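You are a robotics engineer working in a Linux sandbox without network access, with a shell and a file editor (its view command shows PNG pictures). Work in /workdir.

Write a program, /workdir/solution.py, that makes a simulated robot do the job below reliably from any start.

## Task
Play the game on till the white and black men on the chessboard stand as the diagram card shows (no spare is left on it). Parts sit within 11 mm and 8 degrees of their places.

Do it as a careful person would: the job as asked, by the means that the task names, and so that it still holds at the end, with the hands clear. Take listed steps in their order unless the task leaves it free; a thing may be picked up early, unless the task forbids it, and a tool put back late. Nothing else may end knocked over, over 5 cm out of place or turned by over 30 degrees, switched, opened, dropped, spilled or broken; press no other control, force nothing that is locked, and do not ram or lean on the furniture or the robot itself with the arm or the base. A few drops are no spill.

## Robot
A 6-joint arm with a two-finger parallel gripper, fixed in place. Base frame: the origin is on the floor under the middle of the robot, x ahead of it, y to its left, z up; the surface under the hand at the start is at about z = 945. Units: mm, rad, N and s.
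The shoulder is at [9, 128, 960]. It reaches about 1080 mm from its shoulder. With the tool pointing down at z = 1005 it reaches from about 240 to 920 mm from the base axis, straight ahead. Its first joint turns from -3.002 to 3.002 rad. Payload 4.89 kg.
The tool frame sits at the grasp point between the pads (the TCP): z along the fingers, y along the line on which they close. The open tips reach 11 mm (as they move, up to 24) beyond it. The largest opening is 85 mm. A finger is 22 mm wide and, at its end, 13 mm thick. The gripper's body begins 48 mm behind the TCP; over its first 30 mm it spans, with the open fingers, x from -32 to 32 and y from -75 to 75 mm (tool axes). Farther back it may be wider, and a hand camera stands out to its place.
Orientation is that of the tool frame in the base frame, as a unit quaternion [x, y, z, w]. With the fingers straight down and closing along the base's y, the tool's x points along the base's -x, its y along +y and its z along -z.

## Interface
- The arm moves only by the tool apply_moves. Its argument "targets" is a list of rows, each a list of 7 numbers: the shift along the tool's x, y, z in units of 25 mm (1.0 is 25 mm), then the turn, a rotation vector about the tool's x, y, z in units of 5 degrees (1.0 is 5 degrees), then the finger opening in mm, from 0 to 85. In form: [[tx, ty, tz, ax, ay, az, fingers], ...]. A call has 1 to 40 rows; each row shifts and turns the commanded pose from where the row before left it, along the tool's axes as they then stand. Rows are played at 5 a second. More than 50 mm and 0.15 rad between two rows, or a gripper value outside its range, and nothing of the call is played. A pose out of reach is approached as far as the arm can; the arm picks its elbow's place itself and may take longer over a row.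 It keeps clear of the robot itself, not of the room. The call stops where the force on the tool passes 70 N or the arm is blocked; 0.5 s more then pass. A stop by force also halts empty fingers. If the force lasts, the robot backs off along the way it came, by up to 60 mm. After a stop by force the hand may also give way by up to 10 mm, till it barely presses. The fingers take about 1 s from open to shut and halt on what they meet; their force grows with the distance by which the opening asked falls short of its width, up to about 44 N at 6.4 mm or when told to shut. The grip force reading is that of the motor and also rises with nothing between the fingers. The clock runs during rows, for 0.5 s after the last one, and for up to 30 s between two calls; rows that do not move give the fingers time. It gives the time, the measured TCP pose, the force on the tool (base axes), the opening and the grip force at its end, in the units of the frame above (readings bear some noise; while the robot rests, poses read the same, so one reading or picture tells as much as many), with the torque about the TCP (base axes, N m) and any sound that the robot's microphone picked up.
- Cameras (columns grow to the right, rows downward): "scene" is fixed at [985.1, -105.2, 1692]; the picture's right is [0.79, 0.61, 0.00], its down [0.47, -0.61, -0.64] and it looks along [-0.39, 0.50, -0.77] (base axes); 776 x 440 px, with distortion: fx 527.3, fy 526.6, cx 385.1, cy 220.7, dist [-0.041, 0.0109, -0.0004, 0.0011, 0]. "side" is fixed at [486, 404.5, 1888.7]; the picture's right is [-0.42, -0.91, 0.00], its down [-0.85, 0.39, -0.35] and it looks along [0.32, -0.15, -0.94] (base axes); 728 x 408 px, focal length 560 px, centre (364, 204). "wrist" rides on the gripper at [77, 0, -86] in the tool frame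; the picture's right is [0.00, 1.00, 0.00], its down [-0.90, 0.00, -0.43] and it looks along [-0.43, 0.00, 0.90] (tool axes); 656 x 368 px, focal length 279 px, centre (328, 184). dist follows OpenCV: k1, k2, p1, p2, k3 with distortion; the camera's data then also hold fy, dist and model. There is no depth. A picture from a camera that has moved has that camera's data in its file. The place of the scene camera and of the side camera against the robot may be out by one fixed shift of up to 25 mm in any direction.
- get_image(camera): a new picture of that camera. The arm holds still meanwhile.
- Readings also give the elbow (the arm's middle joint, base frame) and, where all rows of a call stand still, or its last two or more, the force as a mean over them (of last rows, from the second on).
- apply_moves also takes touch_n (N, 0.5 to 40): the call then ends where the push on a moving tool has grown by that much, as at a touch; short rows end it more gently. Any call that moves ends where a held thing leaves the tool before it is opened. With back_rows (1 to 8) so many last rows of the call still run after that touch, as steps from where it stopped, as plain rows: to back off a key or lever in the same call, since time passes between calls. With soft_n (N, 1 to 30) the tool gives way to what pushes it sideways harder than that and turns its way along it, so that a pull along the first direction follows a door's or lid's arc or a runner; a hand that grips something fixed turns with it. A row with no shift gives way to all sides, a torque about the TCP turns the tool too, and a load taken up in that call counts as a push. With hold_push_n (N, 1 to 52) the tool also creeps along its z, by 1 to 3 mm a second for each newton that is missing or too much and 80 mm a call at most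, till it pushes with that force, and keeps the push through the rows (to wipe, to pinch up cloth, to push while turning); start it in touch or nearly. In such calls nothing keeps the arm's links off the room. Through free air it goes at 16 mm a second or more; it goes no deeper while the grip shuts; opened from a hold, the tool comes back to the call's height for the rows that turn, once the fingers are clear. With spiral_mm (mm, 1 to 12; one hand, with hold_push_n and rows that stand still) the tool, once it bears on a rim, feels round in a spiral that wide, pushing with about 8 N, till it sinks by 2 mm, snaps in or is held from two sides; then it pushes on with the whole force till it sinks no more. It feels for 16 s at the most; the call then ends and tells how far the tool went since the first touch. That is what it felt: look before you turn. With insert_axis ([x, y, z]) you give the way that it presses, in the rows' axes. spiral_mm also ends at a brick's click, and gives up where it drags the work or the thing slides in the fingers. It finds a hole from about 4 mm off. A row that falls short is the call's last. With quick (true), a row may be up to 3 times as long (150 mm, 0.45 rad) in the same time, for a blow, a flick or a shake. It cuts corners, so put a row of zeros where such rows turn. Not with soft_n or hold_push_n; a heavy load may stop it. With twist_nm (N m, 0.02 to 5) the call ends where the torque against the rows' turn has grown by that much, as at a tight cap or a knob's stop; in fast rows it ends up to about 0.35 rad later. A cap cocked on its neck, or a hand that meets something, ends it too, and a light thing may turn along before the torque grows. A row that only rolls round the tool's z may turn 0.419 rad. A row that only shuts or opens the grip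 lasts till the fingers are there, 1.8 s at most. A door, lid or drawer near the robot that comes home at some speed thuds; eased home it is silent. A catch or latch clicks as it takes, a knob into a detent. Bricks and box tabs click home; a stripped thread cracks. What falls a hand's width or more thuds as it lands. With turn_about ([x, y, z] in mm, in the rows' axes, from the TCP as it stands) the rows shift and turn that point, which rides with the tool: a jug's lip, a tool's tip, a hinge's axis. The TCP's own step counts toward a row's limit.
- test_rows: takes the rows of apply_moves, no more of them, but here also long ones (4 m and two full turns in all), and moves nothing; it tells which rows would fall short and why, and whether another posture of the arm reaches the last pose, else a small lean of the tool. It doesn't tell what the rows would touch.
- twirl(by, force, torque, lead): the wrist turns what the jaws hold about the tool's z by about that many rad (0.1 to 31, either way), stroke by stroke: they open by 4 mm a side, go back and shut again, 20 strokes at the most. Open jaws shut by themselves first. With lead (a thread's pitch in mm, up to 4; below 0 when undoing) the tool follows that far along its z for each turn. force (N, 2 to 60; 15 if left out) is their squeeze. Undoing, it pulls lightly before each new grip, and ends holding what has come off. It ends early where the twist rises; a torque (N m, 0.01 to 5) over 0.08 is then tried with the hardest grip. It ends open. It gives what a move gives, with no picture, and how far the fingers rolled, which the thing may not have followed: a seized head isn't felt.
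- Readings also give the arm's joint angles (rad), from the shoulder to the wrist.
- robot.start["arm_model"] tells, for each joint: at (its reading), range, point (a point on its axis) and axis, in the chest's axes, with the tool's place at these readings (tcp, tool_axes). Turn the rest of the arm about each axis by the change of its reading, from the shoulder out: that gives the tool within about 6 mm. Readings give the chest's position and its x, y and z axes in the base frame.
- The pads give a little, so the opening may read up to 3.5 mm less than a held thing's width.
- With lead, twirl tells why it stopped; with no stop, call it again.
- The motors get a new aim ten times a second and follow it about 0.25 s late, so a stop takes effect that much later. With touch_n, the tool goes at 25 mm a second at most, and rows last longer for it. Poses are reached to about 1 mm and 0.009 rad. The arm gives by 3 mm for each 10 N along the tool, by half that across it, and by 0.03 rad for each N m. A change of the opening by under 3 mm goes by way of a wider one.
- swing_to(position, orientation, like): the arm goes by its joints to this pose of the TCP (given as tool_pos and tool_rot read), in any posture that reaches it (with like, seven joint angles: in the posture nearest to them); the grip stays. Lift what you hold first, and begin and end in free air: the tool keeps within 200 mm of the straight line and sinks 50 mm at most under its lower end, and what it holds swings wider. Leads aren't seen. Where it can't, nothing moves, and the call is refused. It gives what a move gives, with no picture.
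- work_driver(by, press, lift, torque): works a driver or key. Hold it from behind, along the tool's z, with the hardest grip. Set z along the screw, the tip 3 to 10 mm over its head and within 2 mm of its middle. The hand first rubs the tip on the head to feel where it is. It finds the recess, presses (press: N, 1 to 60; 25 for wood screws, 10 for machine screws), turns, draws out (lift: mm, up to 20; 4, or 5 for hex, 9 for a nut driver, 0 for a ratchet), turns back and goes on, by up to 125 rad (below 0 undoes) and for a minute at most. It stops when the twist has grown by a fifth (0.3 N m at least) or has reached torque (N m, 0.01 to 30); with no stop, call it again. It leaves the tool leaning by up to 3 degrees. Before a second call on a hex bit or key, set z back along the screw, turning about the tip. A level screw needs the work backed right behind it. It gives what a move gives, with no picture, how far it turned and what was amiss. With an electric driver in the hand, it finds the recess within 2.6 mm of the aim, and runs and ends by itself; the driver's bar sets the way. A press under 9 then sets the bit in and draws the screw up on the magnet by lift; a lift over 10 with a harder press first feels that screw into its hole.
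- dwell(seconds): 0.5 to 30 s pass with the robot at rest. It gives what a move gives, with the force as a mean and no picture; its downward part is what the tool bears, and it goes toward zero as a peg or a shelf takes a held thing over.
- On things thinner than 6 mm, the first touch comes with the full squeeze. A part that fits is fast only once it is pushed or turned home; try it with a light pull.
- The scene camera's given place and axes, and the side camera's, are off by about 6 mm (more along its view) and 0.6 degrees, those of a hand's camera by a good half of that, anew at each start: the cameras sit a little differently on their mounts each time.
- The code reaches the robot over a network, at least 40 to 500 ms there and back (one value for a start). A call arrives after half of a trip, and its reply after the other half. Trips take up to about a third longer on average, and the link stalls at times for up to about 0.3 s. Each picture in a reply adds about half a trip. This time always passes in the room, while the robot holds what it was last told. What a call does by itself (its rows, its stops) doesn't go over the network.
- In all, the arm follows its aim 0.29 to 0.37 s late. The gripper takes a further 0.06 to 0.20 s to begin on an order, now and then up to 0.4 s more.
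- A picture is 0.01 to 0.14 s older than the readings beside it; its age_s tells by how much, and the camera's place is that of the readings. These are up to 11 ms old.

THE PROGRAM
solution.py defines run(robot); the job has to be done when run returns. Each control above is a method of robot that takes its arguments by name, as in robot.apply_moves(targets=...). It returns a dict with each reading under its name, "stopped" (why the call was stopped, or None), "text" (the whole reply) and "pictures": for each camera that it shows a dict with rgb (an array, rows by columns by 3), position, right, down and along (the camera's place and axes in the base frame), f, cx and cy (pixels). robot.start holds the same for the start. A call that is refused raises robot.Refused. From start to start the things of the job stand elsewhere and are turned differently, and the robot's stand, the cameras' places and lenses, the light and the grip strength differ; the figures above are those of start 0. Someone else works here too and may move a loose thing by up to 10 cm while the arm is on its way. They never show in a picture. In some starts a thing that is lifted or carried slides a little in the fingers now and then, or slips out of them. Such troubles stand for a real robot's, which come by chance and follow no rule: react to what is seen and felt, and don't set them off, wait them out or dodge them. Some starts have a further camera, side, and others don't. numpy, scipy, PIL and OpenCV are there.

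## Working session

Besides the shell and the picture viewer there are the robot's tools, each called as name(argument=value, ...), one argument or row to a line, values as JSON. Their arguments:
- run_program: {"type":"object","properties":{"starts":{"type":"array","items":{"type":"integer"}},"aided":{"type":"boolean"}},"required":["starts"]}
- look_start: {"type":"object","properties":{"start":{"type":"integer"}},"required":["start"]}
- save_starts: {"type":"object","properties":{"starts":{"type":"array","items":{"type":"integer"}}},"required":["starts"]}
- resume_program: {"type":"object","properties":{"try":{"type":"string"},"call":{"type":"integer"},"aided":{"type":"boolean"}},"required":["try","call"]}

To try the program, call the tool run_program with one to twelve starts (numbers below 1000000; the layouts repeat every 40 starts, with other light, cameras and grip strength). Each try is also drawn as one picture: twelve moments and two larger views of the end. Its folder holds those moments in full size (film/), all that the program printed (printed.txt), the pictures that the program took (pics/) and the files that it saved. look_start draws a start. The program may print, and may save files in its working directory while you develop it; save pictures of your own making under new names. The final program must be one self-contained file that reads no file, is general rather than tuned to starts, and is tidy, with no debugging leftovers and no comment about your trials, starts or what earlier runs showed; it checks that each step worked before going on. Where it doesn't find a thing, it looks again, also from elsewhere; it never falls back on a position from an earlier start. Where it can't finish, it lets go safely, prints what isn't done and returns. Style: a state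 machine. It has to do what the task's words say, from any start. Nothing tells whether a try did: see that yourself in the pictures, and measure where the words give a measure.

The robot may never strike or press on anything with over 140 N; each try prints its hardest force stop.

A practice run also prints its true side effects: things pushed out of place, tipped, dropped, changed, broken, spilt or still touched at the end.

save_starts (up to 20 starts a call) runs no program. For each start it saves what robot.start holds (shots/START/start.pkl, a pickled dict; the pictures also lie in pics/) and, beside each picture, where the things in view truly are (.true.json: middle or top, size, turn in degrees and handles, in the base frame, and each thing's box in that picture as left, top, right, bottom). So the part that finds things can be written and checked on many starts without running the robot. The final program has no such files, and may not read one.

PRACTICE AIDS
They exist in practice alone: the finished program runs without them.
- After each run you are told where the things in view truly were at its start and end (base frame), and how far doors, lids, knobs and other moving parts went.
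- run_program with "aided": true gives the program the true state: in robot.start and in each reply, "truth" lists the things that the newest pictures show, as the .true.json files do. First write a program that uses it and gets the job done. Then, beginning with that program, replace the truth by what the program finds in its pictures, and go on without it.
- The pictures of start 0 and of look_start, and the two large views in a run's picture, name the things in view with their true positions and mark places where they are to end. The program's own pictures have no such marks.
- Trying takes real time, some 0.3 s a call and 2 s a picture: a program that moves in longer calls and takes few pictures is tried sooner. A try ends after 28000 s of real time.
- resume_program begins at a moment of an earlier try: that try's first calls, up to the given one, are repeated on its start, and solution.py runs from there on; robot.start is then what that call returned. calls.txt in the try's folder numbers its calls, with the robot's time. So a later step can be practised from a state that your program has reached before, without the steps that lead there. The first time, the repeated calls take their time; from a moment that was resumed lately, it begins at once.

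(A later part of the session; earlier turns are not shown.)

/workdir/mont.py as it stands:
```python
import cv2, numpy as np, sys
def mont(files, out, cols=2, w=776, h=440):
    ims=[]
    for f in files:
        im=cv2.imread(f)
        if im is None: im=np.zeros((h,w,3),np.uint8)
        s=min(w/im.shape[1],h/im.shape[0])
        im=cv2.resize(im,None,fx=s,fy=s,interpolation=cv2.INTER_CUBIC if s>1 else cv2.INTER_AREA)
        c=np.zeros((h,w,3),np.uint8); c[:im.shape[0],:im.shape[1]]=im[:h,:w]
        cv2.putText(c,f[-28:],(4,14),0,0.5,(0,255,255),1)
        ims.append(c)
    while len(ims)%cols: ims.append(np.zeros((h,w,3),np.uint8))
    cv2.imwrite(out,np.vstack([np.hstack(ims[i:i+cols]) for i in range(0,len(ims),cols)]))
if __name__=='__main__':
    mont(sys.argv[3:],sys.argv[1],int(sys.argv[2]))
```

View /workdir/v/a.png

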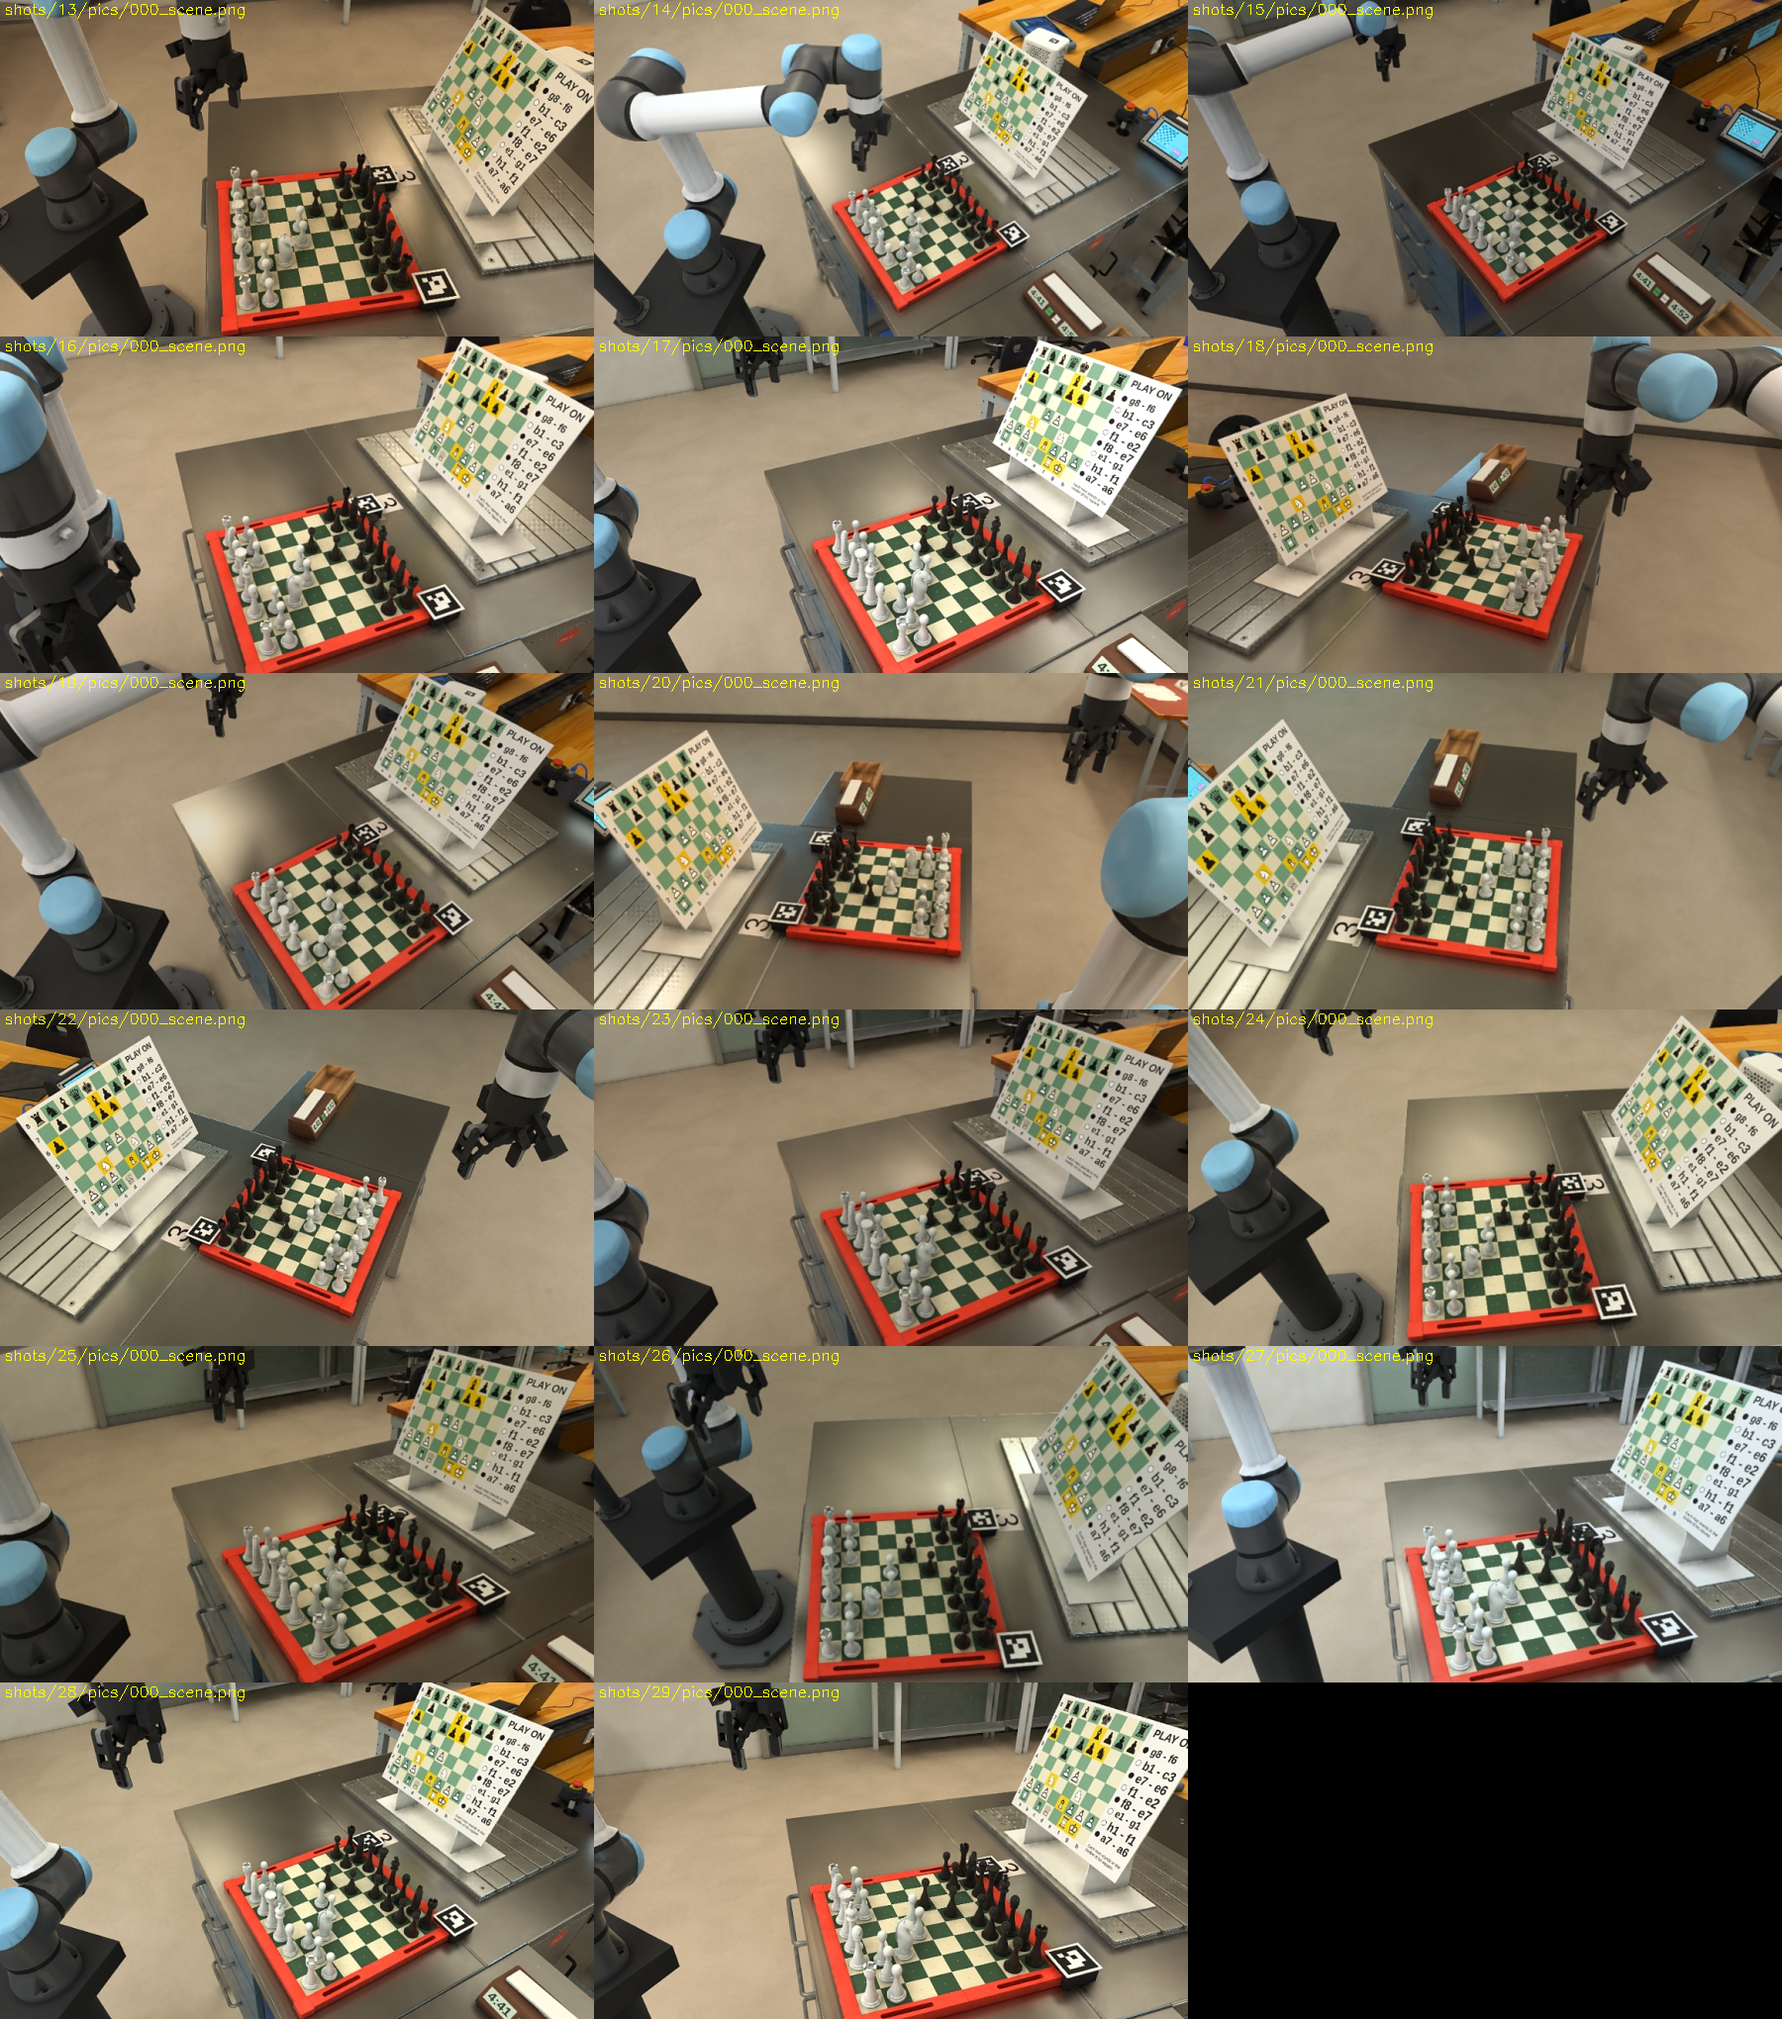

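```bash
cd /workdir; cat > solution.py <<'E'
import numpy as np, pickle
from scipy.spatial.transform import Rotation as Rot
def down(yaw):
    return Rot.from_euler('z',yaw,degrees=True)*Rot.from_quat([0,1,0,0])
class Arm:
    def __init__(s,robot):
        s.r=robot; s.last=robot.start; s.p=np.array(robot.start['tool_pos']); s.R=Rot.from_quat(robot.start['tool_rot']); s.g=85
    def go(s,p,R=None,g=None,step=40,**kw):
        p=np.array(p,float); R=s.R if R is None else R; g=s.g if g is None else g
        rv=(s.R.inv()*R).as_rotvec()
        n=max(1,int(np.ceil(max(np.linalg.norm(p-s.p)/step,np.linalg.norm(rv)/0.13))))
        rows=[];Rc=s.R
        for i in range(n):
            rows.append([*(Rc.inv().apply((p-s.p)/n)/25),*(np.degrees(rv/n)/5),g]); Rc=Rc*Rot.from_rotvec(rv/n)
        rows.append([0]*6+[g])
        o=s.r.apply_moves(targets=[[float(x) for x in r] for r in rows],**kw)
        print('go',p.round(1),o['tool_pos'],np.degrees((R.inv()*Rot.from_quat(o['tool_rot'])).as_rotvec()).round(2),o['stopped'],o['time'],list(o['pictures']) if 'pictures' in o else None,o['joint angles'])
        s.p=p;s.R=R;s.g=g;s.last=o
        return o
def run(robot):
    a=Arm(robot); log=[]
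    def snap(name):
        o=robot.get_image(camera='wrist'); log.append((name,o)); print(name,o['text'], [ (t['name'],t['centre']) for t in o.get('truth',[])] if isinstance(o.get('truth'),list) else o.get('truth'))
    a1=np.array([552,254.,963]); ex=np.array([197,-189,0.]);ex/=np.linalg.norm(ex); ey=np.cross([0,0,1],ex)
    c=a1+39*3.5*(ex+ey); yaw0=np.degrees(np.arctan2(ey[1],ey[0]))
    camv=np.array([77,0,-86.]); al=np.array([-0.4322,0,0.9018])
    def view(target,R,d):
        return np.array(target)-R.apply(al)*d-R.apply(camv)
    a.go([468,307,1250])
    for k,(yaw,tilt,d) in enumerate([(yaw0,0,380),(yaw0,25.6,380),(yaw0,25.6,300),(yaw0-90,0,330),(yaw0-90,25.6,330),(yaw0+90,25.6,330),(yaw0,0,300)]):
        R=down(yaw)*Rot.from_euler('y',tilt,degrees=True)
        a.go(view(c,R,d),R); snap(f'b{k}')
    cc=np.array([935,605,1180.])
    R=down(50)*Rot.from_euler('y',-40,degrees=True)
    a.go(view(cc,R,420),R); snap('c0')
    a.go(view(cc,R,300),R); snap('c1')
    pickle.dump(log,open('log.pkl','wb'))
E
```

```text
(no output)
```

run_program(
  starts=[0],
  aided=true,
)

```text
start 0: the program ran to its end; ended at 34 s after 19 calls; force stops 0; side effects: none; picture: runs/003_start0/film.png
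truly, at the start (base frame, mm): chess rook middle [552.0, 254.0, 999.0], turned -163.0 degrees; chess knight middle [579.0, 230.0, 1001.0], turned 105.0 degrees; chess bishop middle [609.0, 200.0, 1002.0], turned 136.0 degrees; chess queen middle [637.0, 174.0, 1006.0], turned -141.0 degrees; chess king middle [665.0, 147.0, 1011.0], turned -92.0 degrees; chess bishop middle [693.0, 119.0, 1002.0], turned 36.0 degrees; chess rook middle [749.0, 65.0, 999.0], turned -115.0 degrees; chess pawn middle [580.0, 284.0, 993.0], turned -119.0 degrees; chess pawn middle [608.0, 255.0, 993.0], turned 139.0 degrees; chess pawn middle [636.0, 228.0, 993.0], turned -47.0 degrees; chess pawn middle [722.0, 146.0, 993.0], turned 146.0 degrees; chess pawn middle [747.0, 120.0, 993.0], turned 45.0 degrees; chess pawn middle [777.0, 92.0, 993.0], turned -180.0 degrees; chess knight middle [749.0, 174.0, 1001.0], turned 15.0 degrees; chess pawn middle [719.0, 257.0, 993.0], turned -71.0 degrees; chess pawn middle [747.0, 229.0, 993.0], turned 13.0 degrees
truly, at the end (base frame, mm): chess rook middle [552.0, 254.0, 999.0], turned -163.0 degrees; chess knight middle [579.0, 230.0, 1001.0], turned 105.0 degrees; chess bishop middle [609.0, 200.0, 1002.0], turned 136.0 degrees; chess queen middle [637.0, 174.0, 1006.0], turned -141.0 degrees; chess king middle [665.0, 147.0, 1011.0], turned -92.0 degrees; chess bishop middle [693.0, 119.0, 1002.0], turned 36.0 degrees; chess rook middle [749.0, 65.0, 999.0], turned -115.0 degrees; chess pawn middle [580.0, 284.0, 993.0], turned -119.0 degrees; chess pawn middle [608.0, 255.0, 993.0], turned 139.0 degrees; chess pawn middle [636.0, 228.0, 993.0], turned -47.0 degrees; chess pawn middle [722.0, 146.0, 993.0], turned 146.0 degrees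; chess pawn middle [747.0, 120.0, 993.0], turned 45.0 degrees; chess pawn middle [777.0, 92.0, 993.0], turned -180.0 degrees; chess knight middle [749.0, 174.0, 1001.0], turned 15.0 degrees; chess pawn middle [719.0, 257.0, 993.0], turned -71.0 degrees; chess pawn middle [747.0, 229.0, 993.0], turned 13.0 degrees
, ('chess pawn', [777.0, 92.0, 993.0]), ('chess knight', [749.0, 174.0, 1001.0]), ('chess pawn', [719.0, 257.0, 993.0]), ('chess pawn', [747.0, 229.0, 993.0])]
go [ 708.5  220.  1147.5] [677.7, 188.6, 1122.2] [ -0.04 -14.25   0.03] None 27.5 [] [0.021, 0.215, 0.0, 1.447, 1.84, 1.396, -0.77]
b6 taken [('chess rook', [552.0, 254.0, 999.0]), ('chess knight', [579.0, 230.0, 1001.0]), ('chess bishop', [609.0, 200.0, 1002.0]), ('chess queen', [637.0, 174.0, 1006.0]), ('chess king', [665.0, 147.0, 1011.0]), ('chess bishop', [693.0, 119.0, 1002.0]), ('chess rook', [749.0, 65.0, 999.0]), ('chess pawn', [580.0, 284.0, 993.0]), ('chess pawn', [608.0, 255.0, 993.0]), ('chess pawn', [636.0, 228.0, 993.0]), ('chess pawn', [722.0, 146.0, 993.0]), ('chess pawn', [747.0, 120.0, 993.0]), ('chess pawn', [777.0, 92.0, 993.0]), ('chess knight', [749.0, 174.0, 1001.0]), ('chess pawn', [719.0, 257.0, 993.0]), ('chess pawn', [747.0, 229.0, 993.0])]
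go [ 762.6  399.5 1337.1] [695.8, 333.3, 1344.9] [  0.97 -13.94  -0.54] None 30.8 [] [0.099, 0.147, 0.0, 1.332, 2.265, 0.984, -0.527]
c0 taken [('chess rook', [552.0, 254.0, 999.0]), ('chess knight', [579.0, 230.0, 1001.0]), ('chess bishop', [609.0, 200.0, 1002.0]), ('chess queen', [637.0, 174.0, 1006.0]), ('chess king', [665.0, 147.0, 1011.0]), ('chess bishop', [693.0, 119.0, 1002.0]), ('chess rook', [749.0, 65.0, 999.0]), ('chess pawn', [580.0, 284.0, 993.0]), ('chess pawn', [608.0, 255.0, 993.0]), ('chess pawn', [636.0, 228.0, 993.0]), ('chess pawn', [722.0, 146.0, 993.0]), ('chess pawn', [747.0, 120.0, 993.0]), ('chess pawn', [777.0, 92.0, 993.0]), ('chess knight', [749.0, 174.0, 1001.0]), ('chess pawn', [719.0, 257.0, 993.0]), ('chess pawn', [747.0, 229.0, 993.0])]
go [ 832.8  483.2 1287.5] [773.3, 422.0, 1324.8] [  0.97 -13.94  -0.54] None 33.5 [] [0.23, 0.428, 0.0, 1.025, 2.292, 1.079, -0.424]
c1 taken [('chess rook', [552.0, 254.0, 999.0]), ('chess knight', [579.0, 230.0, 1001.0]), ('chess bishop', [609.0, 200.0, 1002.0]), ('chess queen', [637.0, 174.0, 1006.0]), ('chess king', [665.0, 147.0, 1011.0]), ('chess bishop', [693.0, 119.0, 1002.0]), ('chess rook', [749.0, 65.0, 999.0]), ('chess pawn', [580.0, 284.0, 993.0]), ('chess pawn', [608.0, 255.0, 993.0]), ('chess pawn', [636.0, 228.0, 993.0]), ('chess pawn', [722.0, 146.0, 993.0]), ('chess pawn', [747.0, 120.0, 993.0]), ('chess pawn', [777.0, 92.0, 993.0]), ('chess knight', [749.0, 174.0, 1001.0]), ('chess pawn', [719.0, 257.0, 993.0]), ('chess pawn', [747.0, 229.0, 993.0])]
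```

```bash
cd /workdir; ls -R runs/003_start0 | head -70; cut -c1-200 runs/003_start0/printed.txt | grep ^go; cat runs/003_start0/calls.txt | cut -c1-200
```

```text
runs/003_start0:
calls.txt
film
film.png
log.pkl
pics
printed.txt
solution.py

runs/003_start0/film:
00_0s.png
01_0s.png
02_7s.png
03_7s.png
04_14s.png
05_14s.png
06_23s.png
07_23s.png
08_31s.png
09_31s.png
10_34s.png
11_34s.png

runs/003_start0/pics:
000_scene.json
000_scene.png
000_side.json
000_side.png
000_wrist.json
000_wrist.png
003_wrist.json
003_wrist.png
006_wrist.json
006_wrist.png
008_wrist.json
008_wrist.png
011_wrist.json
011_wrist.png
013_wrist.json
013_wrist.png
016_wrist.json
016_wrist.png
018_wrist.json
018_wrist.png
021_wrist.json
021_wrist.png
023_wrist.json
023_wrist.png
go [ 468.  307. 1250.] [468.8, 307.5, 1248.9] [0. 0. 0.] None 1.6 [] [0.38, 0.038, 0.0, 1.258, 1.297, 1.571, 0.38]
go [ 684.6  195.  1219.7] [685.1, 195.5, 1219.5] [-0.04  0.11 -0.07] None 4.2 [] [0.098, 0.4, 0.0, 0.887, 1.286, 1.573, -0.71]
go [ 767.3  281.3 1232.2] [722.2, 233.9, 1224.2] [  0.42 -14.57   0.  ] None 6.4 [] [0.188, 0.855, 0.0, 0.063, 0.764, 1.688, -0.609]
go [ 767.3  281.3 1152.2] [735.7, 247.8, 1148.1] [  0.19 -14.3   -0.05] None 8.9 [] [0.202, 0.716, 0.0, 0.543, 1.096, 1.686, -0.593]
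go [ 697.6  303.4 1174.6] [661.4, 265.8, 1161.7] [-14.23   0.03   0.11] None 13.4 [] [0.155, 0.232, 0.0, 1.332, 1.763, 1.421, 0.935]
go [ 768.3  235.7 1182.2] [730.6, 197.0, 1170.3] [-13.08  -0.02  -6.15] None 16.1 [] [-0.07, 0.539, 0.0, 0.831, 1.161, 1.105, 0.588]
go [ 721.7  280.3 1182.2] [685.5, 242.3, 1168.5] [12.77 -0.12  6.17] None 23.0 [] [0.262, 0.204, 0.0, 1.464, 2.108, 1.829, -2.115]
go [ 708.5  220.  1147.5] [677.7, 188.6, 1122.2] [ -0.04 -14.25   0.03] None 27.5 [] [0.021, 0.215, 0.0, 1.447, 1.84, 1.396, -0.77]
go [ 762.6  399.5 1337.1] [695.8, 333.3, 1344.9] [  0.97 -13.94  -0.54] None 30.8 [] [0.099, 0.147, 0.0, 1.332, 2.265, 0.984, -0.527]
go [ 832.8  483.2 1287.5] [773.3, 422.0, 1324.8] [  0.97 -13.94  -0.54] None 33.5 [] [0.23, 0.428, 0.0, 1.025, 2.292, 1.079, -0.424]
1 1.6 s apply_moves
2 4.2 s apply_moves
3 4.6 s get_image
4 6.4 s apply_moves
5 6.8 s get_image
6 8.9 s apply_moves
7 9.3 s get_image
8 13.4 s apply_moves
9 13.8 s get_image
10 16.1 s apply_moves
11 16.5 s get_image
12 23.0 s apply_moves
13 23.4 s get_image
14 27.5 s apply_moves
15 27.9 s get_image
16 30.8 s apply_moves
17 31.2 s get_image
18 33.5 s apply_moves
19 33.9 s get_image
```

```bash
cd /workdir; python3 - <<'E'
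from mont import mont
import glob
f=sorted(glob.glob('runs/003_start0/pics/0*_wrist.png'))[1:]
mont(f[:4],'v/a.png',2,984,552); mont(f[4:],'v/b.png',2,984,552)
E
```

```text
(no output)
```

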